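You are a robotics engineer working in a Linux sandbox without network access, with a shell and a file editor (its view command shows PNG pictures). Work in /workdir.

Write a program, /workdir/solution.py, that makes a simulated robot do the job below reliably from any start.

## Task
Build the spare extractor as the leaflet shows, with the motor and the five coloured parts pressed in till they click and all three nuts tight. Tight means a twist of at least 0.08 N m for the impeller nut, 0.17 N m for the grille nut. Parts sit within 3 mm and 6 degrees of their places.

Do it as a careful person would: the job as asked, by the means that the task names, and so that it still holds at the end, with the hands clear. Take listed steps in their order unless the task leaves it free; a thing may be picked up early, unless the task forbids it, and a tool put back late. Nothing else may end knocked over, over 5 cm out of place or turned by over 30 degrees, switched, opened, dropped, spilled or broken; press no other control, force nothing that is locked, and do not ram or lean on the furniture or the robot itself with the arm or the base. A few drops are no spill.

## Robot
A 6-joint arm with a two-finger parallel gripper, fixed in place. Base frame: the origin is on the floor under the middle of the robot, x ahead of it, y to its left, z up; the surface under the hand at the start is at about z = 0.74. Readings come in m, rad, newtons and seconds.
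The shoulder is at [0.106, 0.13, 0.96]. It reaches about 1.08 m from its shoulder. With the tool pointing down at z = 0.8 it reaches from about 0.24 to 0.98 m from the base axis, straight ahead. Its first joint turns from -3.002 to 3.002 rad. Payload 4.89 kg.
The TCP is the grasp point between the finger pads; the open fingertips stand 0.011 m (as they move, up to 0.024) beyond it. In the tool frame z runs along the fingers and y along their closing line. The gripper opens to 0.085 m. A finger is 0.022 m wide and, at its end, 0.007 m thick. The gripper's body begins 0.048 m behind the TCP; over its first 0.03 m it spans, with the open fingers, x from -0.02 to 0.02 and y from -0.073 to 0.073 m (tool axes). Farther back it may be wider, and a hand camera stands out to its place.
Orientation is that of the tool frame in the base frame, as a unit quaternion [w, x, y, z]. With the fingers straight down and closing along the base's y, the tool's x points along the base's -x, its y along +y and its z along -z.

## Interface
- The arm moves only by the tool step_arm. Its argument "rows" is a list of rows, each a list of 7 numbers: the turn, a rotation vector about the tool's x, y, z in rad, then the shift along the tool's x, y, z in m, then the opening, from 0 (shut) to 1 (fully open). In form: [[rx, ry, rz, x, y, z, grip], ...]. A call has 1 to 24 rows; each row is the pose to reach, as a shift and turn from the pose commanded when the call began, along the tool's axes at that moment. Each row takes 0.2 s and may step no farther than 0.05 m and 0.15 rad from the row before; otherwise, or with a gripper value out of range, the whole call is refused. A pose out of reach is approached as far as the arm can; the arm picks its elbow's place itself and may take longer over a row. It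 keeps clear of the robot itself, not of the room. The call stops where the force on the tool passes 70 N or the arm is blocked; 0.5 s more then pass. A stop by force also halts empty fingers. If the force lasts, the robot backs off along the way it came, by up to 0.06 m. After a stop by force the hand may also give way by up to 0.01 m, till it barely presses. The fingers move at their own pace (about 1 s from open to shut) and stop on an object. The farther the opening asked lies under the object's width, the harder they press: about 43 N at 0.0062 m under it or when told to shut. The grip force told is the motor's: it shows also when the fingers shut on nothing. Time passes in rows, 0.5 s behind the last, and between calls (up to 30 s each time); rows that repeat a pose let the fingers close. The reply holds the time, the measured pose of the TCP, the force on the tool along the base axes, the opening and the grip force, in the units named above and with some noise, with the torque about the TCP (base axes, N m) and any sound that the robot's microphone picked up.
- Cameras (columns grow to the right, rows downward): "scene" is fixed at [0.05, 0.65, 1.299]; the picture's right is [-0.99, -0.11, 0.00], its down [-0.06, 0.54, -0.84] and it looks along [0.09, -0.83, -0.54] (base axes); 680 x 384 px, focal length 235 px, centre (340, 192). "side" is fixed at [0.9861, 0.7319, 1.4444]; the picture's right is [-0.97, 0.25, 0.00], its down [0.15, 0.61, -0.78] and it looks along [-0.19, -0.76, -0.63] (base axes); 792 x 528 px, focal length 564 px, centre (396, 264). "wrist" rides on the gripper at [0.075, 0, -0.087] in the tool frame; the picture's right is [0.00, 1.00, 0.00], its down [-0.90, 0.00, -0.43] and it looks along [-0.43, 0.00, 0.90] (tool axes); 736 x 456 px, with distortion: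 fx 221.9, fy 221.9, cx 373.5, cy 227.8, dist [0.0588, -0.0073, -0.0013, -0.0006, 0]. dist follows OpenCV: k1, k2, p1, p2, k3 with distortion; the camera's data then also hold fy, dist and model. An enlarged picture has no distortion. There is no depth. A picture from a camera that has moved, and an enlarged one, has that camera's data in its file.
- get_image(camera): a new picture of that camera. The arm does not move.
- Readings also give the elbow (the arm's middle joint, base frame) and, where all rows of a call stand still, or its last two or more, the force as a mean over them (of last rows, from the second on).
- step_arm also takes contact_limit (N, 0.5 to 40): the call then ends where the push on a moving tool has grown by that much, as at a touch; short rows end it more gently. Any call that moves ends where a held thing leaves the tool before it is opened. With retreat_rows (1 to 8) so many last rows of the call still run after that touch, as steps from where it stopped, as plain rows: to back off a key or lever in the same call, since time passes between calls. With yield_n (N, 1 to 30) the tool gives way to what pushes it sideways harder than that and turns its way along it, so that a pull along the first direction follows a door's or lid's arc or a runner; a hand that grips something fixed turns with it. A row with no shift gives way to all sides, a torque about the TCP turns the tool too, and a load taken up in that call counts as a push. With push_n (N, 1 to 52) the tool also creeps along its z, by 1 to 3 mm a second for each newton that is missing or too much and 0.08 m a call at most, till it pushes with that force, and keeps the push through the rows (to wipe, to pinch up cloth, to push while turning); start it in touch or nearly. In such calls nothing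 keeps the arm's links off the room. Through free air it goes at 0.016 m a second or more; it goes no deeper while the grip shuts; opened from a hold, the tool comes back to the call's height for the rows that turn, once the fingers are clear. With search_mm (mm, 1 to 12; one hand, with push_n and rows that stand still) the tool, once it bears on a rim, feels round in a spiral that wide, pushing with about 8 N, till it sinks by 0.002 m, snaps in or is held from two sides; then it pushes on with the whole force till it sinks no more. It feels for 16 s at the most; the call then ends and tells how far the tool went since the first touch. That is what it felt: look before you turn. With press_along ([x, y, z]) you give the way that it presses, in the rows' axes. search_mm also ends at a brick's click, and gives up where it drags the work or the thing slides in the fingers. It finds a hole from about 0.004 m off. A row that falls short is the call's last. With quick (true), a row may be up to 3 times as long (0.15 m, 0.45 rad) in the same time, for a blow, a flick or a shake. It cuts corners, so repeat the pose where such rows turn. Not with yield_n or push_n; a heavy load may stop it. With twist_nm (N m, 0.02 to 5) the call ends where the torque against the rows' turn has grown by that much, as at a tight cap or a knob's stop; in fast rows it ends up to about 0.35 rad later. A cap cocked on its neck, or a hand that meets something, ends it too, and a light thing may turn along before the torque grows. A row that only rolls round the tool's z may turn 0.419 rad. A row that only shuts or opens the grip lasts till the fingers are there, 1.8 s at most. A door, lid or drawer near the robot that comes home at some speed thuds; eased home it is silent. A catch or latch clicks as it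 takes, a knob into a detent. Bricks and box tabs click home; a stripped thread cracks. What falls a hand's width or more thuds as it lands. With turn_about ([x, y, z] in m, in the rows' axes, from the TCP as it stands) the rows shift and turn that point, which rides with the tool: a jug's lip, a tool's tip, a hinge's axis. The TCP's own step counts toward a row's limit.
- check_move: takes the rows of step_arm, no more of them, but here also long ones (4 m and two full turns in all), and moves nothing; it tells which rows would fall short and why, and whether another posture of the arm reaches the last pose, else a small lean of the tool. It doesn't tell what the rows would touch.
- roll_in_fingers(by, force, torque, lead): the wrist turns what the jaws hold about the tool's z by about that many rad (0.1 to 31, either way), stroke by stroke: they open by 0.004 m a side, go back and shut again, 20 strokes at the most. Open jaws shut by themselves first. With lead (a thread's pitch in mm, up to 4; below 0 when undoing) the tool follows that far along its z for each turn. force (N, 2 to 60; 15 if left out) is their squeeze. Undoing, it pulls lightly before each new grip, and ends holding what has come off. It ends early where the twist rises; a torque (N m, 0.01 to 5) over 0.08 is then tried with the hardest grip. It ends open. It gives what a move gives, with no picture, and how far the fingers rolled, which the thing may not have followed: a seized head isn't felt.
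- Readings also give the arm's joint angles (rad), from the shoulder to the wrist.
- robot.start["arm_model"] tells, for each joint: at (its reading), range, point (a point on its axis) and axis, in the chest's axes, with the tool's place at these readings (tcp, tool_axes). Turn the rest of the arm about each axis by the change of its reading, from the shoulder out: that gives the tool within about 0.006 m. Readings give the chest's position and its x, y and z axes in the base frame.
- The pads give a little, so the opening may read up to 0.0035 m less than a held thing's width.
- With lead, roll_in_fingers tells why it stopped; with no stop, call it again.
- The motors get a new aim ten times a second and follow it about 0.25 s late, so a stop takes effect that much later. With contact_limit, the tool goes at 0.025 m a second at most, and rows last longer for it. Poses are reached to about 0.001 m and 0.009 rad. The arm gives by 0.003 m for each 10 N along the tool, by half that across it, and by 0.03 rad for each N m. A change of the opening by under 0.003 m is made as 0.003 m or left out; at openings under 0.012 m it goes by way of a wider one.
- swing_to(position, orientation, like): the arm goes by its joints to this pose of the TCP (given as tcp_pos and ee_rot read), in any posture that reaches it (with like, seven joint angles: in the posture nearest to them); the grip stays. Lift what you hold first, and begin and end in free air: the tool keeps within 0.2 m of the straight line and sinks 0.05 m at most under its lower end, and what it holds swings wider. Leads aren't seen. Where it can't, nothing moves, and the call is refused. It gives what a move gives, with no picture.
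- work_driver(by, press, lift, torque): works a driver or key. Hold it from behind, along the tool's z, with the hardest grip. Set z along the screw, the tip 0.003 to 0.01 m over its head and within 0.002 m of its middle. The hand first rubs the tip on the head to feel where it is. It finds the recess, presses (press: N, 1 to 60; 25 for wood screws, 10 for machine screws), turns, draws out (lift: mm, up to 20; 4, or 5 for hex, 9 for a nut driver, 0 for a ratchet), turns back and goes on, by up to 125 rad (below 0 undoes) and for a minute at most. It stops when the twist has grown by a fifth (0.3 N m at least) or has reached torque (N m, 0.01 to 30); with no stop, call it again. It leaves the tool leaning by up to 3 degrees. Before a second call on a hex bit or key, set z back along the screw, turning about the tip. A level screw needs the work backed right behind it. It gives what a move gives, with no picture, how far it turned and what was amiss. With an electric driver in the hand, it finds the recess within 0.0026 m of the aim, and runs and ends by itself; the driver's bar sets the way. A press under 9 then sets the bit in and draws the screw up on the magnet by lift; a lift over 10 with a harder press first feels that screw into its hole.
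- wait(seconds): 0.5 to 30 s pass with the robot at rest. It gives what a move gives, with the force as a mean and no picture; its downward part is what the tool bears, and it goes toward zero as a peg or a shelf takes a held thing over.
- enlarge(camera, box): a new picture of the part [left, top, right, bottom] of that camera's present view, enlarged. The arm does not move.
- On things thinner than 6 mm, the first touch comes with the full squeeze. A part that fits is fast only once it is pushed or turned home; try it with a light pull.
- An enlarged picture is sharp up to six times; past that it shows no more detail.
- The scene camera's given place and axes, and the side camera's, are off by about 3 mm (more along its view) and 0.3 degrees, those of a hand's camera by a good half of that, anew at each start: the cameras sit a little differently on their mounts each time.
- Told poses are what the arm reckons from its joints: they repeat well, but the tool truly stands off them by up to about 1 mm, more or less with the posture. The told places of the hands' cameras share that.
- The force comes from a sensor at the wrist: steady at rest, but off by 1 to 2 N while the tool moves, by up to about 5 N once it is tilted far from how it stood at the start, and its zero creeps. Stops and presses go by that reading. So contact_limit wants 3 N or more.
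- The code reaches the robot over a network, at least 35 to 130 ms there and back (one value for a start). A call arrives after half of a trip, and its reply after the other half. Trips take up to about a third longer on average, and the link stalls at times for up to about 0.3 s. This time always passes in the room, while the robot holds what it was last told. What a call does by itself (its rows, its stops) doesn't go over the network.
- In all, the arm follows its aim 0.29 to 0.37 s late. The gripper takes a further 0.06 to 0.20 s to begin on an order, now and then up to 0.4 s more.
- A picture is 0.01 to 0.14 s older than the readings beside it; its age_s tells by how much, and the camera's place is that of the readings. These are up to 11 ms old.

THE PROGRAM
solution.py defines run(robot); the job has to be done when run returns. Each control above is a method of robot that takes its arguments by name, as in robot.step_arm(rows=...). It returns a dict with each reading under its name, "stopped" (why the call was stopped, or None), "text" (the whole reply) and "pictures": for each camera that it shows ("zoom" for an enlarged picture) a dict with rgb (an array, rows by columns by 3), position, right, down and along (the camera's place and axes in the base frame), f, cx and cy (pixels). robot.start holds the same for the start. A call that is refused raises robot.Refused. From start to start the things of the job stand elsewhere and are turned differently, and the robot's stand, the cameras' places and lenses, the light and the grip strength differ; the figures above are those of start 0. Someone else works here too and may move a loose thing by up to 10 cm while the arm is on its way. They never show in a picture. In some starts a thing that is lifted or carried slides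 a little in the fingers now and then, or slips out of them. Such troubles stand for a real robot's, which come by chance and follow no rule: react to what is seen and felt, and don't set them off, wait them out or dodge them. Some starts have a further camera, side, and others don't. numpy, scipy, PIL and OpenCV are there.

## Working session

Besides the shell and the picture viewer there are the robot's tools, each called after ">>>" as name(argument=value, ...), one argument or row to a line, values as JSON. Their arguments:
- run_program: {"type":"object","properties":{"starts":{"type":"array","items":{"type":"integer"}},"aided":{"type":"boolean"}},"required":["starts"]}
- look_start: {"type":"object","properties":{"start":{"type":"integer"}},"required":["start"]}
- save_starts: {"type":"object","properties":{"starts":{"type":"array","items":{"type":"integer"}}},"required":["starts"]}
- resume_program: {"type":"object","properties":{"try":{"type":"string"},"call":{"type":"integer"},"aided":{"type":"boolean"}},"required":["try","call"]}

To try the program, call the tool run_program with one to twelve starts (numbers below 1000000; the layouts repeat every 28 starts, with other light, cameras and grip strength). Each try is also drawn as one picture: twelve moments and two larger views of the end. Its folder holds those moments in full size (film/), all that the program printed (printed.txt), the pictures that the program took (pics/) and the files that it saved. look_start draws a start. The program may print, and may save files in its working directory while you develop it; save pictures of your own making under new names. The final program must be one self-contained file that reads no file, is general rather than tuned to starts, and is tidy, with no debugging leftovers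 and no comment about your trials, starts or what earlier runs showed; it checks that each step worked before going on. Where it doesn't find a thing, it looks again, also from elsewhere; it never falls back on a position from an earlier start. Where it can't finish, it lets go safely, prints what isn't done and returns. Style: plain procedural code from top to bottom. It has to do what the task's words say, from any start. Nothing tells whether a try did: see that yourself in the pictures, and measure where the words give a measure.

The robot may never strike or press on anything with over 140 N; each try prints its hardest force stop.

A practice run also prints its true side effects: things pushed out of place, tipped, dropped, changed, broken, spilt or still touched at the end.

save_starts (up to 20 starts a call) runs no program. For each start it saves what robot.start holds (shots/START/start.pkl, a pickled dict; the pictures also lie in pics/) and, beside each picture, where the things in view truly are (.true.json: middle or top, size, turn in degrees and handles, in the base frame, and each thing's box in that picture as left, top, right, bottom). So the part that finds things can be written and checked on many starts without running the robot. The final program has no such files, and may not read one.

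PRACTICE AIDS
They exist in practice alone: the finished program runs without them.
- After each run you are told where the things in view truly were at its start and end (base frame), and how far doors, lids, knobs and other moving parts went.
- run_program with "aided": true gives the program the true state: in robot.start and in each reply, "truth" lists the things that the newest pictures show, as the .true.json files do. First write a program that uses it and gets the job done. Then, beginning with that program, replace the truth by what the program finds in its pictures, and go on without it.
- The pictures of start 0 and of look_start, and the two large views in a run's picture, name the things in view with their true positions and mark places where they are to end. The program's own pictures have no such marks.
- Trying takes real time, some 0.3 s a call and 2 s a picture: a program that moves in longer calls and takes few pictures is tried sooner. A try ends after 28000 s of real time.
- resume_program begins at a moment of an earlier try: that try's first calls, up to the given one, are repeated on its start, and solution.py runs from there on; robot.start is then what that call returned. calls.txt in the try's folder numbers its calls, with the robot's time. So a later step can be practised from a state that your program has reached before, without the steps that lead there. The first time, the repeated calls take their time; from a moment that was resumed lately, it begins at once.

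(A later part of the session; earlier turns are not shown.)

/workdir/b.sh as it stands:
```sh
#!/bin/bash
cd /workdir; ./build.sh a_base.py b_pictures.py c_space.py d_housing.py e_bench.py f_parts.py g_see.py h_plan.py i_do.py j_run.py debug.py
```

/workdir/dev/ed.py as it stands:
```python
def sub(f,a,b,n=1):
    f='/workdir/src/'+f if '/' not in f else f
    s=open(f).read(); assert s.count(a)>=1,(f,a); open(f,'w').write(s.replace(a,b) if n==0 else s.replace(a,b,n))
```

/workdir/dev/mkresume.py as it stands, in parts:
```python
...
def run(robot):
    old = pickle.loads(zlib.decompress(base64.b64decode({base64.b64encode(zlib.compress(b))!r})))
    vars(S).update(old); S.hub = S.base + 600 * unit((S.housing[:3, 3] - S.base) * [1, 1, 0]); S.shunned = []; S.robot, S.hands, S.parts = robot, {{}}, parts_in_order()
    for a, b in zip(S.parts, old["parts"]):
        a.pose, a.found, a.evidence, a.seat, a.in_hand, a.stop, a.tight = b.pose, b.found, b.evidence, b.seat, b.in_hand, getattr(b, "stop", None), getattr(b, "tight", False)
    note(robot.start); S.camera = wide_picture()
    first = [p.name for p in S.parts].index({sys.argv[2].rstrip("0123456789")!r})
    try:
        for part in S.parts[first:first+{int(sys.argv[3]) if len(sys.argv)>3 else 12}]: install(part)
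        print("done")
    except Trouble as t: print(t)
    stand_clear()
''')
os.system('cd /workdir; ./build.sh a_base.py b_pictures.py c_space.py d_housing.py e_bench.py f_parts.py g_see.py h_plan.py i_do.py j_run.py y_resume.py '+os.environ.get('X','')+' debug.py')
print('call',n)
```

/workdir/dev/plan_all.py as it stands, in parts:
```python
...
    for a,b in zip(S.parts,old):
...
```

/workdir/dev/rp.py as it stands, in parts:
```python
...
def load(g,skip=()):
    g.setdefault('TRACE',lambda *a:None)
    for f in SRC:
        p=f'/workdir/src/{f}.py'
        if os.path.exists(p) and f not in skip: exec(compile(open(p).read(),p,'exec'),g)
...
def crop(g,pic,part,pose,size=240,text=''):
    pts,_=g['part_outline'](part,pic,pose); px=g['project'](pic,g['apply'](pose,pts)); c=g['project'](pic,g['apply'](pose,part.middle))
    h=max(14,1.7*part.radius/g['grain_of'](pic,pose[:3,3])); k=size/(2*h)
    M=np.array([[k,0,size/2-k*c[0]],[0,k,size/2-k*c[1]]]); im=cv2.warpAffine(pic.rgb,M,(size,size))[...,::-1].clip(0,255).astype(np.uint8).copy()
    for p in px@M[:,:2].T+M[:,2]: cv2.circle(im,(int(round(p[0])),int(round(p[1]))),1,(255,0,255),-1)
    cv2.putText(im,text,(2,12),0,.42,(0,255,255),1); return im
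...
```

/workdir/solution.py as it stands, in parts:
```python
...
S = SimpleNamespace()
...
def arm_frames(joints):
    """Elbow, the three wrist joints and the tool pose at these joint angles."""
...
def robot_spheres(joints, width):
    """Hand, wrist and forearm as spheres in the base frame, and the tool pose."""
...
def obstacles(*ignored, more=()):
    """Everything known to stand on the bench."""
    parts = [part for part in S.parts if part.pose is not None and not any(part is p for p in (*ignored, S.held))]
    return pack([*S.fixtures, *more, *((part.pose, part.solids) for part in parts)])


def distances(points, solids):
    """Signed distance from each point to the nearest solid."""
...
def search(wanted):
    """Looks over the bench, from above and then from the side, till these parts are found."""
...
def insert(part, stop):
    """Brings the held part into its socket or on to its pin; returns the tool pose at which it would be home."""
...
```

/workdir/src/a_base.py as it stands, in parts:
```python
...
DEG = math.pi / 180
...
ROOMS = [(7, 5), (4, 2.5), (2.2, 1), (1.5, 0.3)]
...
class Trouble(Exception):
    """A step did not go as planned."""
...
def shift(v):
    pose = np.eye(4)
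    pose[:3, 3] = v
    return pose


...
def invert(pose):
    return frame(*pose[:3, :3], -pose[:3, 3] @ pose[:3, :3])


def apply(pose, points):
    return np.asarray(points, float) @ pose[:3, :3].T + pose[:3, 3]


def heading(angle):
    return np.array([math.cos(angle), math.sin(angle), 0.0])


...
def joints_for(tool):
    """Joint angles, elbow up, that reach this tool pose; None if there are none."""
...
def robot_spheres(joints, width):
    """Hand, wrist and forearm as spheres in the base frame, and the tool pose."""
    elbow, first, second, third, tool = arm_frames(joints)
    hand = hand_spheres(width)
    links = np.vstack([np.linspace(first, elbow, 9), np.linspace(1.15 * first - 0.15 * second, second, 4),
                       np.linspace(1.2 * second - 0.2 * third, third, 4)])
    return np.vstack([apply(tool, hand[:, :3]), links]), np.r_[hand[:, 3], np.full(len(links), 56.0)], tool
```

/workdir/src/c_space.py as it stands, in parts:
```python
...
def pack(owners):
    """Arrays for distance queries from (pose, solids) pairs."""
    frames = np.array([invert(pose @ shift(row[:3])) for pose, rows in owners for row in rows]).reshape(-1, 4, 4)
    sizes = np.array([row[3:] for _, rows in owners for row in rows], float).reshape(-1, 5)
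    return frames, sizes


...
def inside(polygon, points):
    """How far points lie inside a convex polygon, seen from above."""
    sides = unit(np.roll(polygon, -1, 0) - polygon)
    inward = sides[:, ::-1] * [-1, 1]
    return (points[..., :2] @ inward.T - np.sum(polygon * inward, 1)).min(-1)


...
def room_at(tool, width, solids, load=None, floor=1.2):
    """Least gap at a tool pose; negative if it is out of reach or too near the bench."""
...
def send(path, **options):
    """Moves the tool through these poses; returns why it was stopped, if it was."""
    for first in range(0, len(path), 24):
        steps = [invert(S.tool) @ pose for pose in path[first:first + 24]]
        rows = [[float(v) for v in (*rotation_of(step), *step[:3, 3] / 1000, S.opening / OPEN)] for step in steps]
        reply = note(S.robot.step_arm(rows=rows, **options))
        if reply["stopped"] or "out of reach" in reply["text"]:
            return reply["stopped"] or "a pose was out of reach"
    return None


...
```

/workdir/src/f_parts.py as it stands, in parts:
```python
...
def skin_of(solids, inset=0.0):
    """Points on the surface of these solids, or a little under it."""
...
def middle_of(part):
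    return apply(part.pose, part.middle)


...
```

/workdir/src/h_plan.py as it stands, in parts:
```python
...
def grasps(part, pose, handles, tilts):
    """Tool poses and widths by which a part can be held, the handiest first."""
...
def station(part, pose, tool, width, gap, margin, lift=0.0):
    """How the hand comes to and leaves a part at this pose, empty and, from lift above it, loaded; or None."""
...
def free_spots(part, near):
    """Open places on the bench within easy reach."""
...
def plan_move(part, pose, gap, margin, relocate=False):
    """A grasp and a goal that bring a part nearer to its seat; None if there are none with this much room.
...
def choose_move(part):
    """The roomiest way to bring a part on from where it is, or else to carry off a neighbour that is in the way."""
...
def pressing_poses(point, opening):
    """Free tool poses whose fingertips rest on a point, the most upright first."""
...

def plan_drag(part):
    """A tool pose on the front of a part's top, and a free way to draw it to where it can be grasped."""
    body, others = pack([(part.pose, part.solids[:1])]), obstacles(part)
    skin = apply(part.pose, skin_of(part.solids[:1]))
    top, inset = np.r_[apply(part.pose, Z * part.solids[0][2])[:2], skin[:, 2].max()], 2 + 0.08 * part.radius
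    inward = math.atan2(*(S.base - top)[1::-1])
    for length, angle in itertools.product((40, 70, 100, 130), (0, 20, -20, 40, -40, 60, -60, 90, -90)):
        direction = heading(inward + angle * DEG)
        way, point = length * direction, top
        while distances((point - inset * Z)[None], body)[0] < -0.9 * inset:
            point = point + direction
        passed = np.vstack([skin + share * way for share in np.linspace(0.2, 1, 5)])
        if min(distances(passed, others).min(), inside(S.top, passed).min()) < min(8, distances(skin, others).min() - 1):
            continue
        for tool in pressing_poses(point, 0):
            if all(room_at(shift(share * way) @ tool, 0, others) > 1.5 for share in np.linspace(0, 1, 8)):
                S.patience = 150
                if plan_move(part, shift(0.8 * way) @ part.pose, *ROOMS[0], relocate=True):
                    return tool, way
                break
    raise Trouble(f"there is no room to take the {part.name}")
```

```bash
cd /workdir; cat runs/033_start77/trace.txt | cut -c1-200 | head -30; cat dev/calls.py; python dev/calls.py 033_start77 0 25 | cut -c1-260
```

```text
4 identify grille q 0.88 sup 0.90 like 0.98 out 0.00 seen 0.94 up 1.00 grain 0.94 err [ 0.51 -0.7  -1.22] 0.45
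7 drag grille [-92.14  91.71   0.  ] 4.56
7 TROUBLE the grille is not under the fingertips
12 identify grille q 0.89 sup 0.90 like 0.99 out 0.00 seen 0.94 up 1.00 grain 0.93 err [ 0.6  -0.46 -1.22] 0.45
16 drag grille [-92.12  91.73   0.  ] 2.76
17 STOPPED stopped in row 5: the arm was blocked (forearm on something outside); the commanded pose is now the measured one
17 push 10 [240.56 134.74  15.98] [ 1.2  0.4 -1.3]
18 STOPPED stopped in row 9: the arm was blocked (forearm on something outside); the commanded pose is now the measured one
18 push 10 [201.96 167.74   2.78] [ 1.2  0.3 -1. ]
22 identify grille q 0.76 sup 0.81 like 0.94 out 0.00 seen 0.92 up 1.00 grain 0.93 err [ 0.14 -0.52 -1.22] 0.45
25 identify grille q 0.87 sup 0.90 like 0.98 out 0.00 seen 0.94 up 1.00 grain 0.94 err [ 0.29 -0.57 -1.22] 0.45
28 drag grille [-92.13  91.71   0.  ] 2.46
29 STOPPED stopped in row 5: the arm was blocked (forearm on something outside); the commanded pose is now the measured one
29 push 10 [240.46 135.74  15.68] [ 1.4  0.2 -1.3]
30 STOPPED stopped in row 10: the arm was blocked (forearm on something outside); the commanded pose is now the measured one
30 push 10 [205.96 165.94  11.28] [ 1.5  0.2 -1.4]
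34 identify grille q 0.71 sup 0.75 like 0.95 out 0.00 seen 0.93 up 1.00 grain 0.93 err [ 0.3  -0.63 -1.22] 0.45
37 identify grille q 0.88 sup 0.90 like 0.98 out 0.00 seen 0.94 up 1.00 grain 0.94 err [ 0.53 -0.53 -1.22] 0.45
40 drag grille [-92.13  91.72   0.  ] 3.36
40 TROUBLE the grille is not under the fingertips
45 identify grille q 0.89 sup 0.90 like 0.98 out 0.00 seen 0.94 up 1.00 grain 0.93 err [ 0.68 -0.7  -1.22] 0.45
51 drag grille [-92.14  91.71   0.  ] 2.06
52 STOPPED stopped in row 6: the arm was blocked (forearm on something outside); the commanded pose is now the measured one
52 push 10 [239.96 135.34  16.28] [ 1.3 -0.2 -1.2]
53 STOPPED stopped in row 10: the arm was blocked (forearm on something outside); the commanded pose is now the measured one
53 push 10 [202.36 165.94   5.28] [ 1.8  0.2 -1.1]
57 identify grille q 0.83 sup 0.89 like 0.94 out 0.00 seen 0.92 up 1.00 grain 0.93 err [ 0.54 -0.38 -1.22] 0.45
60 identify grille q 0.86 sup 0.88 like 0.98 out 0.00 seen 0.94 up 1.00 grain 0.93 err [ 0.57 -0.48 -1.22] 0.45
63 drag grille [-92.12  91.72   0.  ] 2.46
64 STOPPED stopped in row 5: the arm was blocked (forearm on something outside); the commanded pose is now the measured one
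import sys; sys.path.insert(0,'/workdir/dev'); import pickle, numpy as np
from scipy.spatial.transform import Rotation
np.set_printoptions(precision=1,suppress=True,linewidth=200)
L=pickle.load(open(f'/workdir/runs/{sys.argv[1]}/log.pkl','rb')); a,b=int(sys.argv[2]),int(sys.argv[3]); p0=None
for c in range(a,min(b+1,len(L))):
    n,kw,r=L[c]
    if 'tcp_pos' not in r: print(c,n); continue
    p=np.array(r['tcp_pos'])*1000; w,x,y,z=r['ee_rot']; R=Rotation.from_quat([x,y,z,w])
    if p0 is None: p0,R0=p,R; print('origin',p)
    print(c,n[:4],{k[:6]:(len(v) if k=='rows' else v) for k,v in kw.items() if k!='press_along'},'t',round(r['time_s']),p-p0,np.degrees((R*R0.inv()).as_rotvec()),'F',np.array(r['ft_force']),'T',np.array(r['ft_torque'])*100,'w',round(r['gripper_width']*1000,1),(r['stopped'] or '')[17:int(sys.argv[4]) if len(sys.argv)>4 else 40])
origin [1117.7  -73.6  907.9]
0 star {} t 1343 [0. 0. 0.] [0. 0. 0.] F [ 2.   0.9 -0.4] T [ -9.  16. -12.] w 85.1 
1 get_image
2 step {'rows': 5} t 1345 [-0.7 -0.3  1.1] [ 0.4  0.1 -0.1] F [ 1.7  0.6 -0.3] T [-6. 15. -8.] w 85.1 
3 get_image
4 enlarge
5 step {'rows': 7} t 1350 [ -9.9  49.3 -75. ] [10.6  5.6 10. ] F [ 0.9  0.6 -0.3] T [-4.  6. -5.] w 0.0 
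6 step {'rows': 6, 'contac': 6} t 1352 [ -9.8  50.  -98.6] [10.6  5.6  9.5] F [ 0.7  0.3 -0.2] T [ 0.  7. -3.] w 0.0 
7 step {'rows': 15, 'contac': 4} t 1356 [  -9.1   49.6 -105.1] [10.4  5.1  9.4] F [1.  0.2 0. ] T [-2. 13.  1.] w 0.0 
8 step {'rows': 1} t 1357 [  -9.1   49.5 -105.2] [10.4  5.1  9.4] F [1.1 0.4 0.1] T [-4. 16. -2.] w 0.0 
9 step {'rows': 5} t 1358 [-10.4  49.6 -82.5] [11.   6.5  9.3] F [ 0.8  0.  -1. ] T [ 4.  1. -1.] w 0.0 
10 step {'rows': 7} t 1362 [-0.6 -0.3  0.1] [ 0.4 -0.3  0.5] F [ 1.7  1.1 -0.7] T [-10.   9. -15.] w 85.1 
11 get_image
12 enlarge
13 step {'rows': 7} t 1366 [-10.2  49.9 -74.5] [10.7  5.9  9.2] F [ 1.2  0.2 -0.1] T [ 1. 13.  0.] w 0.0 
14 step {'rows': 7, 'contac': 6} t 1368 [-10.3  48.8 -97.8] [10.6  5.9  9.7] F [ 1.1  0.1 -0.2] T [ 2. 11.  1.] w 0.0 
15 step {'rows': 3} t 1370 [-10.3  49.7 -99.1] [10.6  5.9  9.7] F [ 0.7 -0.1  0. ] T [ 3. 11.  2.] w 0.0 
16 step {'rows': 14, 'contac': 4} t 1373 [  -9.3   49.4 -106.9] [10.4  5.6  9.8] F [ 1.   0.2 -0.5] T [0. 8. 0.] w 0.0 
17 step {'rows': 6, 'push_n': 10} t 1376 [ -7.2  45.4 -92.2] [10.1  4.3  9.9] F [ 1.2  0.4 -1.3] T [ 1.  1. -4.] w 0.0  the arm was blocked (f
18 step {'rows': 22, 'push_n': 10} t 1379 [ -45.8   78.4 -105.4] [9.8 3.3 9.8] F [ 1.2  0.3 -1. ] T [ 0.  4. -2.] w 0.0  the arm was blocked (f
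19 step {'rows': 5} t 1381 [-45.5  78.  -70.1] [9.8 3.3 9.8] F [ 1.1  0.4 -1. ] T [ 0.  2. -3.] w 0.0 
20 step {'rows': 7} t 1384 [-38.   26.8  -0.2] [ 0.5 -0.1  1.2] F [ 1.9  0.7 -0.9] T [ -6.  10. -10.] w 85.1 
21 get_image
22 enlarge
23 step {'rows': 6} t 1387 [-0.1  0.2  0.6] [-0.2 -0.1  0.2] F [ 1.7  1.  -0.4] T [ -9.  10. -13.] w 85.1 
24 get_image
25 enlarge
```

View /workdir/runs/033_start77/film.png

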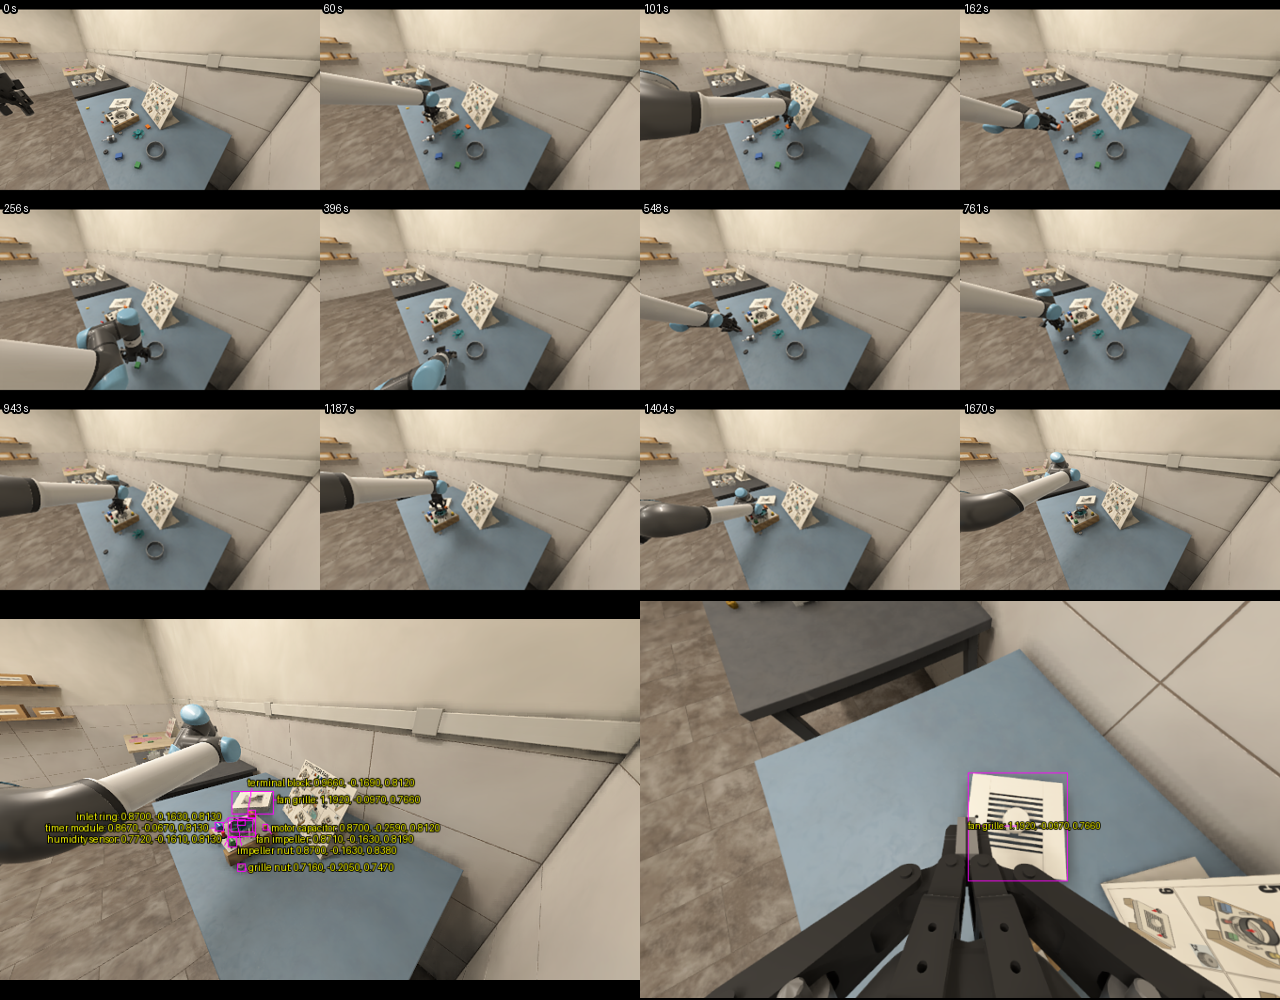

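```bash
cd /workdir; cat dev/plan_all.py | head -40; cat > /tmp/t1.py <<'E'
import sys,pickle; sys.path.insert(0,'/workdir'); sys.path.insert(0,'/workdir/dev')
from solution import *
import solution
st=pickle.load(open('/workdir/runs/033_start77/states.pkl','rb'))
vars(S).update(pickle.loads(st['grille1'][1])); S.hands={}
L=pickle.load(open('/workdir/runs/033_start77/log.pkl','rb'))
for c in (5,6,7,16,17,18):
    r=L[c][2]; j=np.delete(r['joint angles'],2)
    el,f,s,t,tool=arm_frames(j)
    print(c,j,'elbow',el,'told',np.array(r['elbow'])*1000,'w1',f,'w2',s,'w3',t)
    pts,rad,_=robot_spheres(j,0); d=distances(pts,obstacles())-rad
    print('  links',d[-17:].round(0))
print(L[17][2]['text'])
print(S.housing, S.base)
print(L[0][2].get('arm_model'))
E
python /tmp/t1.py
```

```text
import os; os.environ['OMP_NUM_THREADS']=os.environ['OPENBLAS_NUM_THREADS']='1'
import sys,glob,pickle,time,multiprocessing as mp
sys.path.insert(0,'/workdir/dev'); from why import *
def fresh(run,k):
    state(run,k); old=S.parts; S.parts=parts_in_order(); S.shunned=[]
    for a,b in zip(S.parts,old):
        for f in 'pose found evidence seat in_hand'.split(): setattr(a,f,getattr(b,f))
def one(job):
    run,seed=job; rng=np.random.default_rng(seed); st=pickle.load(open(f'/workdir/runs/{run}/states.pkl','rb'))
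    fresh(run,'terminal block0'); out=[]; t=time.time()
    for part in S.parts:
        if part.pose is None: continue
        c=middle_of(part)
        if seed: part.pose=shift(rng.normal(0,1.2,3)*[1,1,0])@turn_about(c,Z*rng.normal(0,.03))@part.pose
        if seed and part.ends and rng.uniform()<.5: part.pose=end_for_end(part,part.pose)
    if seed: S.fixtures[1:]=[(shift(d)@p,r) for d in [rng.normal(0,4,3)*[1,1,0]] for p,r in S.fixtures[1:]]
    for part in S.parts:
        s=''
        while part.pose is not None and part.seat is None and len(s)<8:
            m=choose_move(part)
            if m is None:
                try: tool,way=plan_drag(part); part.pose=shift(way)@part.pose; s+='D'; continue
                except Trouble: s+='FAIL'; part.pose=None; part.found=False; break
            mv,a,b=m; s+=('!' if mv is not part else '')+str([r[0] for r in ROOMS].index(round((a.opening-a.width)/2,1)))
            mv.pose=b.pose; mv.seat=b.seat
        out.append(s)
    return run,int(run.split('start')[1])%28,seed,' '.join(out),round(time.time()-t)
if __name__=='__main__':
    runs={}
    for d in sorted(glob.glob('/workdir/runs/*')):
        r=os.path.basename(d)
        if r>='024' and os.path.exists(d+'/states.pkl') and 'terminal block0' in pickle.load(open(d+'/states.pkl','rb')): runs[int(r.split('start')[1])%28]=r
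    print(len(runs),sorted(set(range(28))-set(runs)))
    for r in mp.Pool(2).imap(one,[(runs[k],s) for k in sorted(runs) for s in range(int(sys.argv[1]))]):
        if set(r[3])-set('0 ') or '0000' in r[3]: print(*r,flush=True)
5 [-0.23  1.41  0.41  2.54  1.23  2.77] elbow [ 468.03  -95.56 1030.14] told [ 470.   -88.9 1029.9] w1 [ 838.66 -182.34  936.5 ] w2 [869.21 -51.87 936.5 ] w3 [ 942.15  -68.95 1002.74]
  links [ 39.  55.  78. 101. 134. 172. 214. 254. 296.  36.  37.  48.  54.  41.  64.  81. 105.]
6 [-0.23  1.44  0.4   2.56  1.24  2.78] elbow [ 470.16  -95.63 1016.27] told [ 471.9  -88.1 1017. ] w1 [ 838.38 -181.45  912.77] w2 [868.8  -50.95 912.77] w3 [941.63 -67.93 979.16]
  links [ 16.  36.  57.  82. 118. 159. 200. 242. 286.  13.  13.  29.  30.  18.  43.  59.  82.]
7 [-0.23  1.45  0.39  2.58  1.24  2.78] elbow [ 470.98  -95.82 1009.53] told [ 473.   -88.9 1010. ] w1 [ 838.7  -181.53  904.13] w2 [869.11 -51.03 904.13] w3 [941.36 -67.87 971.19]
  links [  8.  28.  48.  75. 112. 153. 194. 237. 281.   4.   5.  21.  21.   9.  35.  51.  75.]
16 [-0.23  1.46  0.37  2.56  1.23  2.77] elbow [ 471.31  -95.9  1006.57] told [ 473.  -89. 1006.] w1 [ 839.83 -181.79  904.2 ] w2 [870.25 -51.29 904.2 ] w3 [943.15 -68.28 970.52]
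  links [  7.  28.  48.  73. 110. 152. 192. 235. 279.   5.   5.  21.  22.   9.  35.  51.  74.]
17 [-0.23  1.44  0.39  2.58  1.23  2.77] elbow [ 469.98  -96.88 1015.43] told [ 472.   -89.9 1016. ] w1 [ 838.83 -184.03  915.34] w2 [869.64 -53.62 915.34] w3 [940.92 -70.45 983.43]
  links [ 19.  36.  58.  83. 118. 159. 200. 241. 285.  15.  16.  29.  33.  20.  46.  61.  86.]
18 [-0.2   1.29  0.75  2.82  1.25  2.8 ] elbow [ 460.36  -82.85 1075.73] told [ 461.9  -76.  1075.8] w1 [ 801.87 -153.5   896.73] w2 [829.02 -22.28 896.73] w3 [899.05 -36.76 966.63]
  links [ 15.  37.  69. 109. 153. 198. 245. 290. 336.   9.  14.  19.  29.  26.  35.  57.  84.]
time_s: 1376.0
tcp_pos: [1.1105, -0.0282, 0.8157]
ee_rot: [-0.045, 0.911, 0.124, 0.391]
ft_force: [1.2, 0.4, -1.3]
mean force: [1.1, 0.29, -0.22]
ft_torque: [0.01, 0.01, -0.04]
gripper_width: 0.0
finger_force: 31.5
joint angles: [-0.232, 1.44, 0.0, 0.389, 2.578, 1.229, 2.773]
elbow: [0.472, -0.0899, 1.016]
joints allow a turn about the tool's z of: [0.175, -5.76]
the forearm leant on something, up to 81 N
chest position: [0.0001, 0.0001, 0.96]
chest axes: [[1.0, 0.0, 0.0], [0.0, 1.0, 0.0], [0.0, 0.0, 1.0]]
hardest press of base, trunk or arm so far: 80 N
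stops so far: 1
stopped in row 5: the arm was blocked (forearm on something outside); the commanded pose is now the measured one
[[  -0.71    0.71    0.    869.94]
 [  -0.71   -0.71   -0.   -162.94]
 [   0.     -0.      1.    799.72]
 [   0.      0.      0.      1.  ]] [ 59.9   0.  960. ]
{'at': [-0.14347, -0.09006, 0.0, 1.84411, 1.7544, 1.57097, -0.14294], 'range': [[-2.96706, 2.96706], [-1.65806, 1.95477], [0.0, 0.0], [0.03491, 2.86234], [-1.15192, 4.76475], [-2.96706, 2.96706], [-3.05433, 3.05433]], 'point': [[0.06, 0.0, 0.0], [0.0797, 0.1366, 0.0], [0.0797, 0.1366, 0.0], [0.0232, 0.0124, 0.4233], [0.4047, -0.0427, 0.3519], [0.4228, 0.083, 0.3519], [0.5218, 0.0687, 0.2519]], 'axis': [[0.0, 0.0, 1.0], [0.143, 0.9897, 0.0], [0.0, 0.0, 0.0], [0.143, 0.9897, 0.0], [-0.143, -0.9897, 0.0], [-0.9897, 0.143, -0.0004], [0.0004, -0.0003, -1.0]], 'slides': [False, False, False, False, False, False, False], 'tcp': [0.5219, 0.0686, 0.1099], 'tool_axes': [[-1.0, 0.0005, -0.0004], [0.0005, 1.0, -0.0003], [0.0004, -0.0003, -1.0]]}
```

```bash
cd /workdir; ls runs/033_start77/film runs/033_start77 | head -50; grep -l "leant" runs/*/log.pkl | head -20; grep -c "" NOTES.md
```

```text
runs/033_start77:
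calls.txt
crops.pkl
film
film.png
log.pkl
pics
printed.txt
solution.py
states.pkl
trace.txt

runs/033_start77/film:
00_0s.png
01_60s.png
02_101s.png
03_162s.png
04_256s.png
05_396s.png
06_548s.png
07_761s.png
08_943s.png
09_1187s.png
10_1404s.png
11_1670s.png
runs/033_start77/log.pkl
20
```

```bash
cd /workdir; python -c "
from PIL import Image
a=Image.open('runs/033_start77/film/10_1404s.png'); print(a.size)
b=Image.open('runs/033_start77/film/08_943s.png'); c=Image.open('runs/033_start77/film/04_256s.png')
W,H=a.size
o=Image.new('RGB',(1400,900))
o.paste(a.crop((100,100,380,280)).resize((700,450),Image.LANCZOS),(0,0))
o.paste(b.crop((100,100,380,280)).resize((700,450),Image.LANCZOS),(700,0))
o.paste(c.crop((100,180,420,384)).resize((700,450),Image.LANCZOS),(0,450))
o.paste(Image.open('runs/033_start77/film/02_101s.png').crop((180,100,460,280)).resize((700,450),Image.LANCZOS),(700,450))
o.save('dev/a.png')"
```

```text
(640, 400)
```

View /workdir/dev/a.png

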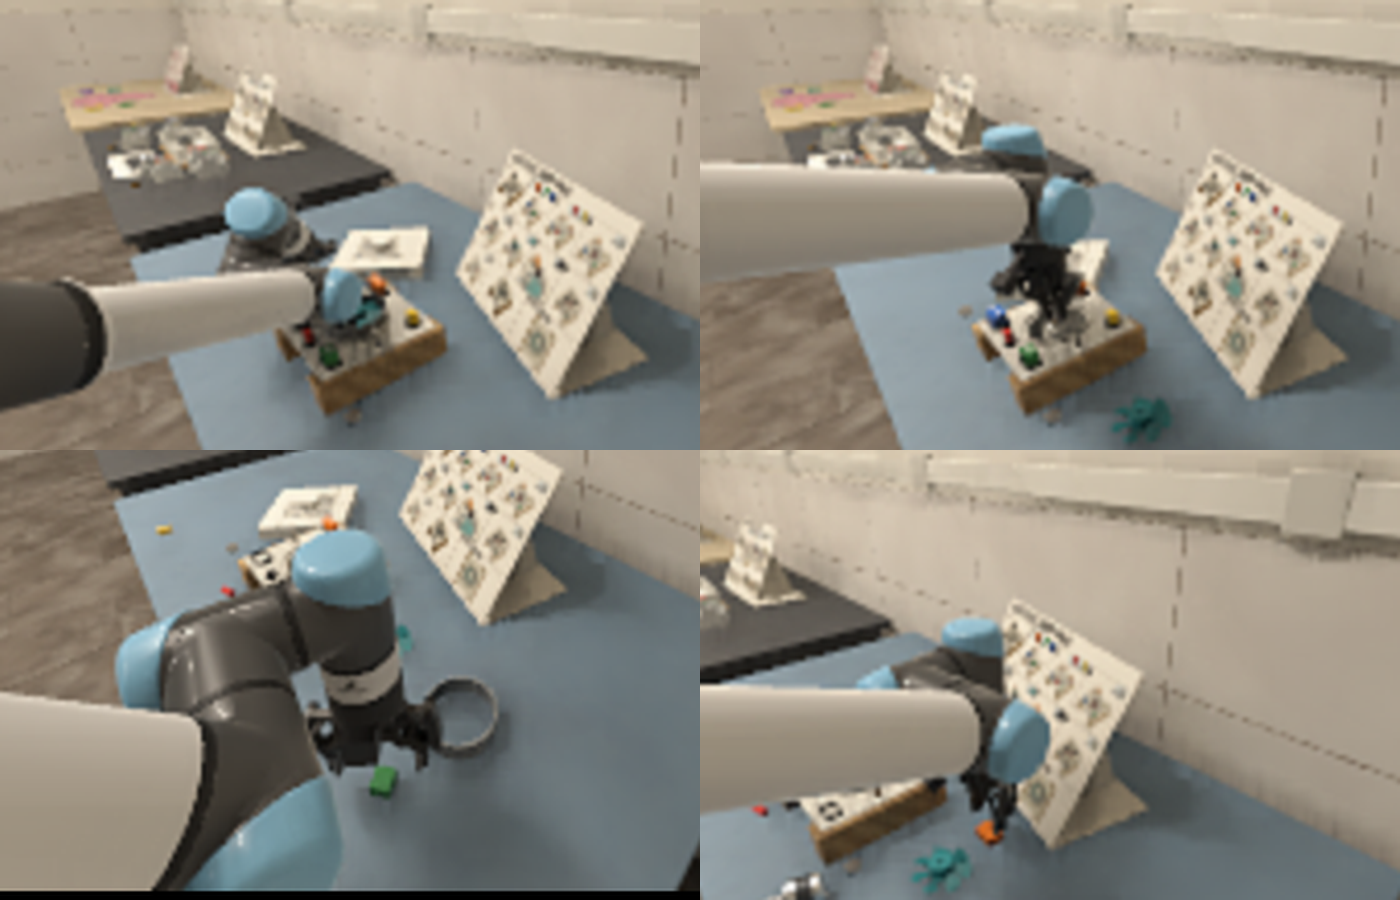

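```bash
cd /workdir; cat dev/ed.py; python - <<'E'
import sys; sys.path.insert(0,'dev')
from ed import sub
sub('a_base.py','''    links = np.vstack([np.linspace(first, elbow, 9), np.linspace(1.15 * first - 0.15 * second, second, 4),
                       np.linspace(1.2 * second - 0.2 * third, third, 4)])
    return np.vstack([apply(tool, hand[:, :3]), links]), np.r_[hand[:, 3], np.full(len(links), 56.0)], tool''',
'''    forearm = np.vstack([np.linspace(first, elbow, 9), np.linspace(1.27 * first - 0.27 * second, first, 3)])
    wrist = np.vstack([np.linspace(first, second, 4), np.linspace(1.2 * second - 0.2 * third, third, 4)])
    radii = np.r_[hand[:, 3], np.full(len(forearm), 63.0), np.full(len(wrist), 56.0)]
    return np.vstack([apply(tool, hand[:, :3]), forearm, wrist]), radii, tool''')
E
./b.sh; cat > /tmp/t2.py <<'E'
import sys; sys.path.insert(0,'/workdir/dev')
from plan_all import *
fresh('033_start77','grille1'); part=S.parts[9]; t=time.time()
print(middle_of(part), choose_move(part), time.time()-t)
tool,way=plan_drag(part); print(tool,way,joints_for(tool),arm_frames(joints_for(tool))[1], time.time()-t)
E
python /tmp/t2.py; time python dev/plan_all.py 1
```

```text
def sub(f,a,b,n=1):
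    f='/workdir/src/'+f if '/' not in f else f
    s=open(f).read(); assert s.count(a)>=1,(f,a); open(f,'w').write(s.replace(a,b) if n==0 else s.replace(a,b,n))
1889 /workdir/solution.py
[1191.49  -96.3   767.22] None 0.19377779960632324
28 []
029_start63 7 0 00 000 00 00 00 D000 0 0 0 0 0 0 6
027_start36 8 0 00 000 00 100 000 00 0  0 0 0 0 2
029_start65 9 0 000 00 00 00 000 100 0 0 0 00 00 0 3
029_start69 13 0 000 00 000 00 100 000 0 0 0 0 0 0 3
029_start71 15 0 00 000 000 00 100 00 0 0 0 0 0 0 2
032_start76 20 0 00 00 000 000 000 00 0 0 0 0 0 10 3
032_start77 21 0 000 00 00 000 000 000 0 0 0 00 FAIL 0 30
032_start78 22 0 000 300 00 000 000 00 0 0 0 0 0 0 4
032_start80 24 0 000 000 200 000 00 00 0 0 0 0 0 0 3Traceback (most recent call last):
  File "/tmp/t2.py", line 5, in <module>
    tool,way=plan_drag(part); print(tool,way,joints_for(tool),arm_frames(joints_for(tool))[1], time.time()-t)
             ~~~~~~~~~^^^^^^
  File "/workdir/src/h_plan.py", line 219, in plan_drag
    raise Trouble(f"there is no room to take the {part.name}")
why.Trouble: there is no room to take the grille

real	0m55.259s
user	1m36.484s
sys	0m0.518s
```

```bash
cd /workdir; cat > /tmp/t2.py <<'E'
import sys; sys.path.insert(0,'/workdir/dev')
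from plan_all import *
fresh('033_start77','grille1'); part=S.parts[9]; t=time.time()
body, others = pack([(part.pose, part.solids[:1])]), obstacles(part)
skin = apply(part.pose, skin_of(part.solids[:1]))
top, inset = np.r_[apply(part.pose, Z * part.solids[0][2])[:2], skin[:, 2].max()], 2 + 0.08 * part.radius
inward = math.atan2(*(S.base - top)[1::-1])
for length, angle in itertools.product((70,130,190), (0, 20, -20, 40, -40, 60, -60, 90, -90)):
    direction = heading(inward + angle * DEG)
    way, point = length * direction, top
    while distances((point - inset * Z)[None], body)[0] < -0.9 * inset:
        point = point + direction
    passed = np.vstack([skin + share * way for share in np.linspace(0.2, 1, 5)])
    free=min(distances(passed, others).min(), inside(S.top, passed).min())
    tools=list(pressing_poses(point, 0))
    ok=[all(room_at(shift(share * way) @ tool, 0, others) > 1.5 for share in np.linspace(0, 1, 8)) for tool in tools]
    S.patience=150
    print(length,angle,way,point,round(free),len(tools),sum(ok),bool(plan_move(part, shift(0.8 * way) @ part.pose, *ROOMS[0], relocate=True)))
fresh('029_start63','terminal block0'); print(middle_of(S.parts[4]),S.housing[:3,3],apply(invert(S.housing),middle_of(S.parts[4])))
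E
python /tmp/t2.py
```

```text
70 0 [-69.75   5.94   0.  ] [1105.8   -89.    773.72] 19 2 0 False
70 20 [-67.57 -18.28   0.  ] [1109.44 -118.49  773.72] 17 1 0 False
70 -20 [-63.51  29.43   0.  ] [1101.67  -54.67  773.72] 27 4 1 False
70 40 [-57.25 -40.29   0.  ] [1113.8  -150.97  773.72] 25 1 0 False
70 -40 [-49.61  49.38   0.  ] [1116.36  -21.52  773.72] 44 1 0 False
70 60 [-40.01 -57.44   0.  ] [1126.9  -189.01  773.72] 10 0 0 False
70 -60 [-29.73  63.37   0.  ] [1154.11  -16.63  773.72] 67 0 0 False
70 90 [ -5.94 -69.75   0.  ] [1184.2  -181.99  773.72] -1 0 0 False
70 -90 [ 5.94 69.75  0.  ] [1198.79  -10.61  773.72] 74 0 0 False
130 0 [-129.53   11.02    0.  ] [1105.8   -89.    773.72] -20 2 0 False
130 20 [-125.49  -33.94    0.  ] [1109.44 -118.49  773.72] -22 1 0 False
130 -20 [-117.95   54.66    0.  ] [1101.67  -54.67  773.72] -7 4 1 True
130 40 [-106.31  -74.82    0.  ] [1113.8  -150.97  773.72] -19 1 0 False
130 -40 [-92.14  91.71   0.  ] [1116.36  -21.52  773.72] 11 1 0 True
130 60 [ -74.31 -106.67    0.  ] [1126.9  -189.01  773.72] -18 0 0 False
130 -60 [-55.22 117.69   0.  ] [1154.11  -16.63  773.72] 51 0 0 False
130 90 [ -11.02 -129.53    0.  ] [1184.2  -181.99  773.72] -21 0 0 False
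130 -90 [ 11.02 129.53   0.  ] [1198.79  -10.61  773.72] 86 0 0 False
190 0 [-189.32   16.11    0.  ] [1105.8   -89.    773.72] -21 2 0 False
190 20 [-183.41  -49.61    0.  ] [1109.44 -118.49  773.72] -21 1 0 False
190 -20 [-172.39   79.89    0.  ] [1101.67  -54.67  773.72] -19 4 0 False
190 40 [-155.38 -109.35    0.  ] [1113.8  -150.97  773.72] -22 1 0 False
190 -40 [-134.67  134.03    0.  ] [1116.36  -21.52  773.72] -3 1 0 True
190 60 [-108.61 -155.9     0.  ] [1126.9  -189.01  773.72] -21 0 0 False
190 -60 [-80.71 172.01   0.  ] [1154.11  -16.63  773.72] 32 0 0 False
190 90 [ -16.11 -189.32    0.  ] [1184.2  -181.99  773.72] -22 0 0 False
190 -90 [ 16.11 189.32   0.  ] [1198.79  -10.61  773.72] 95 0 0 False
[583.41 448.85 750.01] [779.95 150.18 799.22] [-299.06 -195.95  -49.21]
```

```bash
cd /workdir; cat > /tmp/t3.py <<'E'
import sys; sys.path.insert(0,'/workdir/dev')
from plan_all import *
fresh('029_start63','terminal block0')
part=S.parts[4]
print(part.pose, S.room.round(0).tolist(), S.top)
for p in S.parts:
    print(p.name, None if p.pose is None else middle_of(p), p.found)
others=obstacles(part)
for tool,w in grasps(part,part.pose,part.handles,(0,20,45))[:12]:
    j=joints_for(tool); pts,rad,_=robot_spheres(j,w+6)
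    d=distances(pts,others)-rad; i=inside(S.room,pts)-rad
    print(tool[:3,2],w,round(d.min(),1),d.argmin()-len(d),round(i.min(),1),i.argmin()-len(d))
E
python /tmp/t3.py; grep -E "capacitor" runs/029_start63/trace.txt | cut -c1-170 | head
```

```text
[[  0.08  -0.     1.   569.96]
 [  1.     0.    -0.08 449.92]
 [ -0.     1.     0.   750.01]
 [  0.     0.     0.     1.  ]] [[1276.0, -541.0], [1275.0, 847.0], [531.0, 846.0], [231.0, 846.0], [-248.0, 118.0], [-266.0, -52.0], [-196.0, -208.0], [232.0, -542.0], [976.0, -541.0]] [[ 531.2   846.29]
 [ 532.04 -541.71]
 [1276.04 -541.26]
 [1275.2   846.74]]
terminal block [ 623.53 -125.25  748.22] True
humidity sensor [710.96 -37.09 749.22] True
timer [ 615.74 -287.94  751.22] True
pilot lamp [629.34 363.07 747.01] True
capacitor [583.41 448.85 750.01] True
motor [668.89  52.31 760.17] True
inlet ring [ 773.17 -341.55  754.22] True
impeller [ 799.16 -116.61  752.47] True
impeller nut [649.12 239.36 746.72] True
grille [826.53 447.97 766.72] True
first grille nut [617.7  308.56 747.22] True
second grille nut [655.46 563.61 747.22] True
[ 0.  0. -1.] 19.6 56.4 -149 328.5 -223
[ 0.  0. -1.] 27 60.1 -131 337.7 -32
[ 0.  0. -1.] 27 60.1 -278 293.2 -28
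[ 0.  0. -1.] 19.6 56.4 -260 328.5 -98
[ 0.  0. -1.] 19.6 52.5 -149 329.0 -223
[ 0.  0. -1.] 19.6 60.7 -149 328.0 -223
[ 0.  0. -1.] 19.6 50.9 -149 329.3 -223
[ 0.  0. -1.] 19.6 60.7 -260 328.0 -98
[ 0.  0. -1.] 19.6 52.5 -260 329.0 -98
[ 0.  0. -1.] 19.6 50.9 -260 329.3 -98
[-0.34  0.03 -0.94] 19.6 50.7 -116 330.6 -223
[-0.03 -0.34 -0.94] 27 55.9 -182 257.9 -1
31 identify capacitor q 0.94 sup 0.94 like 1.00 out 0.00 seen 1.00 up 0.00 grain 0.24 err [ 0.59  0.15 -0.01] 0.45
31 chamfer capacitor 55 72 0.19
320 identify capacitor q 0.98 sup 0.98 like 1.00 out 0.00 seen 1.00 up -0.00 grain 0.15 err [ 0.44 -0.09 -0.01] 0.45
320 chamfer capacitor 18 50 0.37
320 move capacitor 1.40 -0.71 19.60 33.60 None [ 0.  0. 32.] [ 0.  0. 32.]
322 hover capacitor q 0.79 sup 0.82 like 0.96 out 0.00 seen 1.00 up -0.00 grain 0.13 err [-0.11  0.09  0.07] [ 0.55 -0.17 -0.  ]
328 grip capacitor 19.80 19.60 [ 1.3  0.2 -1.9]
331 inhand capacitor q 0.84 sup 0.87 like 0.96 out 0.00 seen 1.00 up 1.00 grain 0.11 err [ 1.62 -0.71 -0.66] [ 1.24 -0.69  0.06] 60 69 118 firm
334 setdown capacitor 0.13
339 identify capacitor q 0.75 sup 0.82 like 0.91 out 0.00 seen 1.00 up 1.00 grain 0.16 err [ 0.54  0.54 -0.72] 0.45
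```

```bash
cd /workdir; cat dev/why.py | head -30; cat > /tmp/t3.py <<'E'
import sys; sys.path.insert(0,'/workdir/dev')
from plan_all import *
fresh('029_start63','terminal block0')
for part in S.parts[:4]:
    while part.seat is None:
        mv,a,b=choose_move(part); mv.pose=b.pose; mv.seat=b.seat
part=S.parts[4]
for k in range(5):
    m=choose_move(part); print(middle_of(part),part.pose[2,2],m is None,S.patience)
    if m is None:
        for rel in (False,True):
            S.patience=400; print(plan_move(part,part.pose,7,5,rel) is None,S.patience)
        print(free_spots(part,part.pose[:3,3]))
        break
    mv,a,b=m; mv.pose=b.pose; mv.seat=b.seat
    if part.seat: break
E
python /tmp/t3.py
```

```text
import sys; sys.path.insert(0,'/workdir/dev'); import rp, cv2, numpy as np, pickle
np.set_printoptions(precision=2,suppress=True,linewidth=200,legacy='1.25')
rp.load(globals())
def why(goal,width,rises=(0,40,115,270)):
    solids, load = obstacles(), None if S.held is None else apply(S.held.in_hand, S.held.skin)
    lowest, target = min(S.tool[2, 3], goal[2, 3]), joints_for(goal)
    print('from',S.joints,S.tool[:3,3],'to',target,goal[:3,3])
    for rise in rises:
        lifts = [raised(pose, lowest + rise) for pose in (S.tool, goal) if pose[2, 3] < lowest + rise]
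        if any(j is None for j in lifts): print(rise,'unreach',[j is None for j in lifts]); continue
        route=[S.joints,*lifts,target]
        for w in {round(S.width),round(width or S.width)}:
            ends = [(arm_frames(joints)[-1][:3, 3], min(clearances(joints, w, solids, load))) for joints in (route[0], route[-1])]
            bad=None
            for i,(a,b) in enumerate(zip(route,route[1:])):
                for joints in joint_path(a,b,12,0.1):
                    place = arm_frames(joints)[-1][:3, 3]; needed = min([14.0] + [gap - 0.7 + 0.1 * np.linalg.norm(place - point) for point, gap in ends]); c=clearances(joints,w,solids,load)
                    if min(c)<needed and not bad: bad=(i,place.round(),np.round(c,1),round(needed,1),[round(e[1],1) for e in ends])
            print(rise,w,bad)
def state(run,name): return rp.state(globals(),run,name)
[583.41 448.85 750.01] 2.0072581622416293e-13 False 396
[600.1  420.   753.72] 0.999999999999 False 398
```

```bash
cd /workdir; cat > /tmp/t3.py <<'E'
import sys; sys.path.insert(0,'/workdir/dev')
from plan_all import *
fresh('029_start63','terminal block0')
for part in S.parts[:5]:
    while part.seat is None:
        mv,a,b=choose_move(part); mv.pose=b.pose; mv.seat=b.seat
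part=S.parts[5]
print(apply(invert(S.housing),middle_of(part)), invert(S.housing)[:3,:3]@part.pose[:3,2])
for room in ROOMS:
  for rel in (False,True):
    S.patience=400; print(room,rel,plan_move(part,part.pose,*room,rel) is None,S.patience)
others=obstacles(part)
R=[]
for tool,w in grasps(part,part.pose,part.handles+part.tips,(0, 5, 10, 15, 20, 25, 32, 38, 42, 45, 48, 52, 57)):
    j=joints_for(tool); pts,rad,_=robot_spheres(j,w+3)
    d=distances(pts,others)-rad
    R.append((round(d.min(),1),tool[:3,2],w,d.argmin()-len(d),round(room_at(tool,w+3,others),1),station(part,part.pose,tool,w,1.5,.3) is not None))
for r in sorted(R,key=lambda r:-r[0])[:12]: print(r)
print(plan_drag(part))
E
python /tmp/t3.py; grep -E "motor" runs/029_start63/trace.txt | cut -c1-170 | head
```

```text
[  97.64 -111.25  -39.05] [ 0.09  1.   -0.  ]
(7, 5) False True 400
(7, 5) True True 356
(4, 2.5) False True 400
(4, 2.5) True True 350
(2.2, 1) False True 400
(2.2, 1) True True 344
(1.5, 0.3) False True 400
(1.5, 0.3) True True 342
(25.7, array([ 0.26, -0.02, -0.97]), 40, -315, 25.7, False)
(25.3, array([ 0.17, -0.01, -0.98]), 40, -219, 25.3, False)
(24.4, array([ 0.34, -0.03, -0.94]), 40, -315, 24.4, False)
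(23.5, array([ 0.42, -0.04, -0.91]), 40, -315, 23.5, False)
(23.0, array([ 0.09, -0.01, -1.  ]), 40, -219, 23.0, False)
(20.8, array([ 0.,  0., -1.]), 40, -219, 20.8, False)
(18.9, array([-0.09,  0.01, -1.  ]), 40, -219, 18.9, False)
(16.9, array([-0.17,  0.01, -0.98]), 40, -218, 16.9, False)
(16.7, array([ 0.26, -0.02, -0.97]), 40, -315, 16.7, False)
(16.5, array([ 0.17, -0.01, -0.98]), 40, -219, 16.5, False)
(15.5, array([ 0.34, -0.03, -0.94]), 40, -315, 15.5, False)
(14.5, array([ 0.42, -0.04, -0.91]), 40, -315, 14.5, False)
(array([[  0.71,  -0.71,   0.  , 633.03],
       [ -0.71,  -0.71,   0.  ,  52.21],
       [  0.  ,   0.  ,  -1.  , 803.8 ],
       [  0.  ,   0.  ,   0.  ,   1.  ]]), array([-39.83,  -3.63,   0.  ]))
40 identify motor q 0.38 sup 0.49 like 0.86 out 0.15 seen 0.73 up 0.00 grain 0.31 err [-35.89   3.69  -0.17] 0.30
379 identify motor q 0.45 sup 0.60 like 0.94 out 0.29 seen 1.00 up 0.00 grain 0.34 err [-0.54  0.88 -0.17] 0.30
379 move motor 0.00 -1.00 40 54 None [ 0.  0. 32.] [ 0.  0. 32.]
383 hover motor q 0.47 sup 0.76 like 0.83 out 0.35 seen 1.00 up 0.00 grain 0.32 err [-0.    0.64 -0.41] [-0.53  0.31  0.  ]
389 grip motor 39.50 40 [-0.1 -0.2  0. ]
392 inhand motor q 0.60 sup 0.70 like 0.86 out 0.01 seen 1.00 up -0.00 grain 0.30 err [ 0.11 -0.08 -0.62] [ 0.31 -0.32 -0.15] 297 276 276 firm
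398 setdown motor 0.69
403 identify motor q 0.50 sup 0.58 like 0.94 out 0.11 seen 0.93 up 0.00 grain 0.34 err [-0.36  0.   -0.17] 0.30
403 move motor 0.00 -0.71 40 54 None [ 0.  0. 32.] [ 0.  0. 32.]
409 hover motor q 0.48 sup 0.66 like 0.85 out 0.20 seen 0.87 up 0.00 grain 0.30 err [ 0.2   0.59 -0.29] [-0.63 -0.54  0.  ]
```

```bash
cd /workdir; python - <<'E'
import sys; sys.path.insert(0,'dev')
from ed import sub
s=open('src/h_plan.py').read(); i=s.index('def plan_drag')
s=s[:i]+'''def drags(part):
    """Tool poses on the front of a part's top, each with a free way along which it can be drawn."""
    body, others = pack([(part.pose, part.solids[:1])]), obstacles(part)
    skin = apply(part.pose, skin_of(part.solids[:1]))
    top, inset = np.r_[apply(part.pose, Z * part.solids[0][2])[:2], skin[:, 2].max()], 2 + 0.08 * part.radius
    inward = math.atan2(*(S.base - top)[1::-1])
    for angle in (0, 15, -15, 30, -30, 45, -45, 60, -60, 90, -90):
        direction, point = heading(inward + angle * DEG), top
        while distances((point - inset * Z)[None], body)[0] < -0.9 * inset:
            point = point + direction
        tools = list(pressing_poses(point, 0))
        for way in np.outer((70, 40, 100, 130), direction):
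            passed = np.vstack([skin + share * way for share in np.linspace(0.2, 1, 5)])
            room = min(distances(passed, others).min(), inside(S.top, passed).min())
            for tool in tools if room >= min(8, distances(skin, others).min() - 1) else []:
                if all(room_at(shift(share * way) @ tool, 0, others) > 1.5 for share in np.linspace(0, 1, 8)):
                    yield tool, way
                    break


def plan_drag(part):
    """A drag that ends where the part can be grasped, or else one that brings it nearer."""
    nearer = None
    for tool, way in drags(part):
        S.patience, nearer = 150, nearer or (tool, way)
        if plan_move(part, shift(0.8 * way) @ part.pose, *ROOMS[0], relocate=True):
            return tool, way
    if nearer is None:
        raise Trouble(f"there is no room to take the {part.name}")
    return nearer
'''
open('src/h_plan.py','w').write(s)
E
./b.sh; cat > /tmp/t2.py <<'E'
import sys; sys.path.insert(0,'/workdir/dev')
from plan_all import *
fresh('033_start77','grille1'); part=S.parts[9]; t=time.time()
for k in range(4):
    m=choose_move(part); print(middle_of(part), m is None, time.time()-t)
    if m: break
    tool,way=plan_drag(part); print(tool[:3,2:].T,way,joints_for(tool),arm_frames(joints_for(tool))[1], time.time()-t); part.pose=shift(way)@part.pose
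E
python /tmp/t2.py
```

```text
1898 /workdir/solution.py
[1191.49  -96.3   767.22] True 0.15843677520751953
[[   0.57    0.     -0.82]
 [1098.51  -64.36  799.43]] [-65.84  23.79   0.  ] [-0.22  1.46  0.27  2.33  1.45  2.96] [ 849.71 -177.05  941.41] 0.5297896862030029
[1125.66  -72.51  767.22] True 0.7226579189300537
[[   0.39    0.11   -0.91]
 [1059.65    3.7   799.83]] [-26.3   30.14   0.  ] [-0.17  1.36  0.38  2.12  1.4   2.74] [ 850.12 -137.87  983.64] 1.023237705230713
[1099.36  -42.37  767.22] False 1.1554815769195557
```

```bash
cd /workdir; python - <<'E'
import sys; sys.path.insert(0,'dev')
from ed import sub
sub('c_space.py','''        if reply["stopped"] or "out of reach" in reply["text"]:
            return reply["stopped"] or "a pose was out of reach"
''','''        amiss = re.search("out of reach|leant on something", reply["text"])
        if reply["stopped"] or amiss:
            return reply["stopped"] or amiss.group()
''')
E
python dev/mkresume.py 032_start77 grille2 3 && sed -i 's/^    note(robot.start); S.camera = wide_picture()$/    S.parts[11].found=False; S.parts[11].pose=None; note(robot.start); S.camera = wide_picture()/' solution.py && grep -c "parts\[11\].found" solution.py
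```

```text
1914 /workdir/solution.py
call 651
1
```

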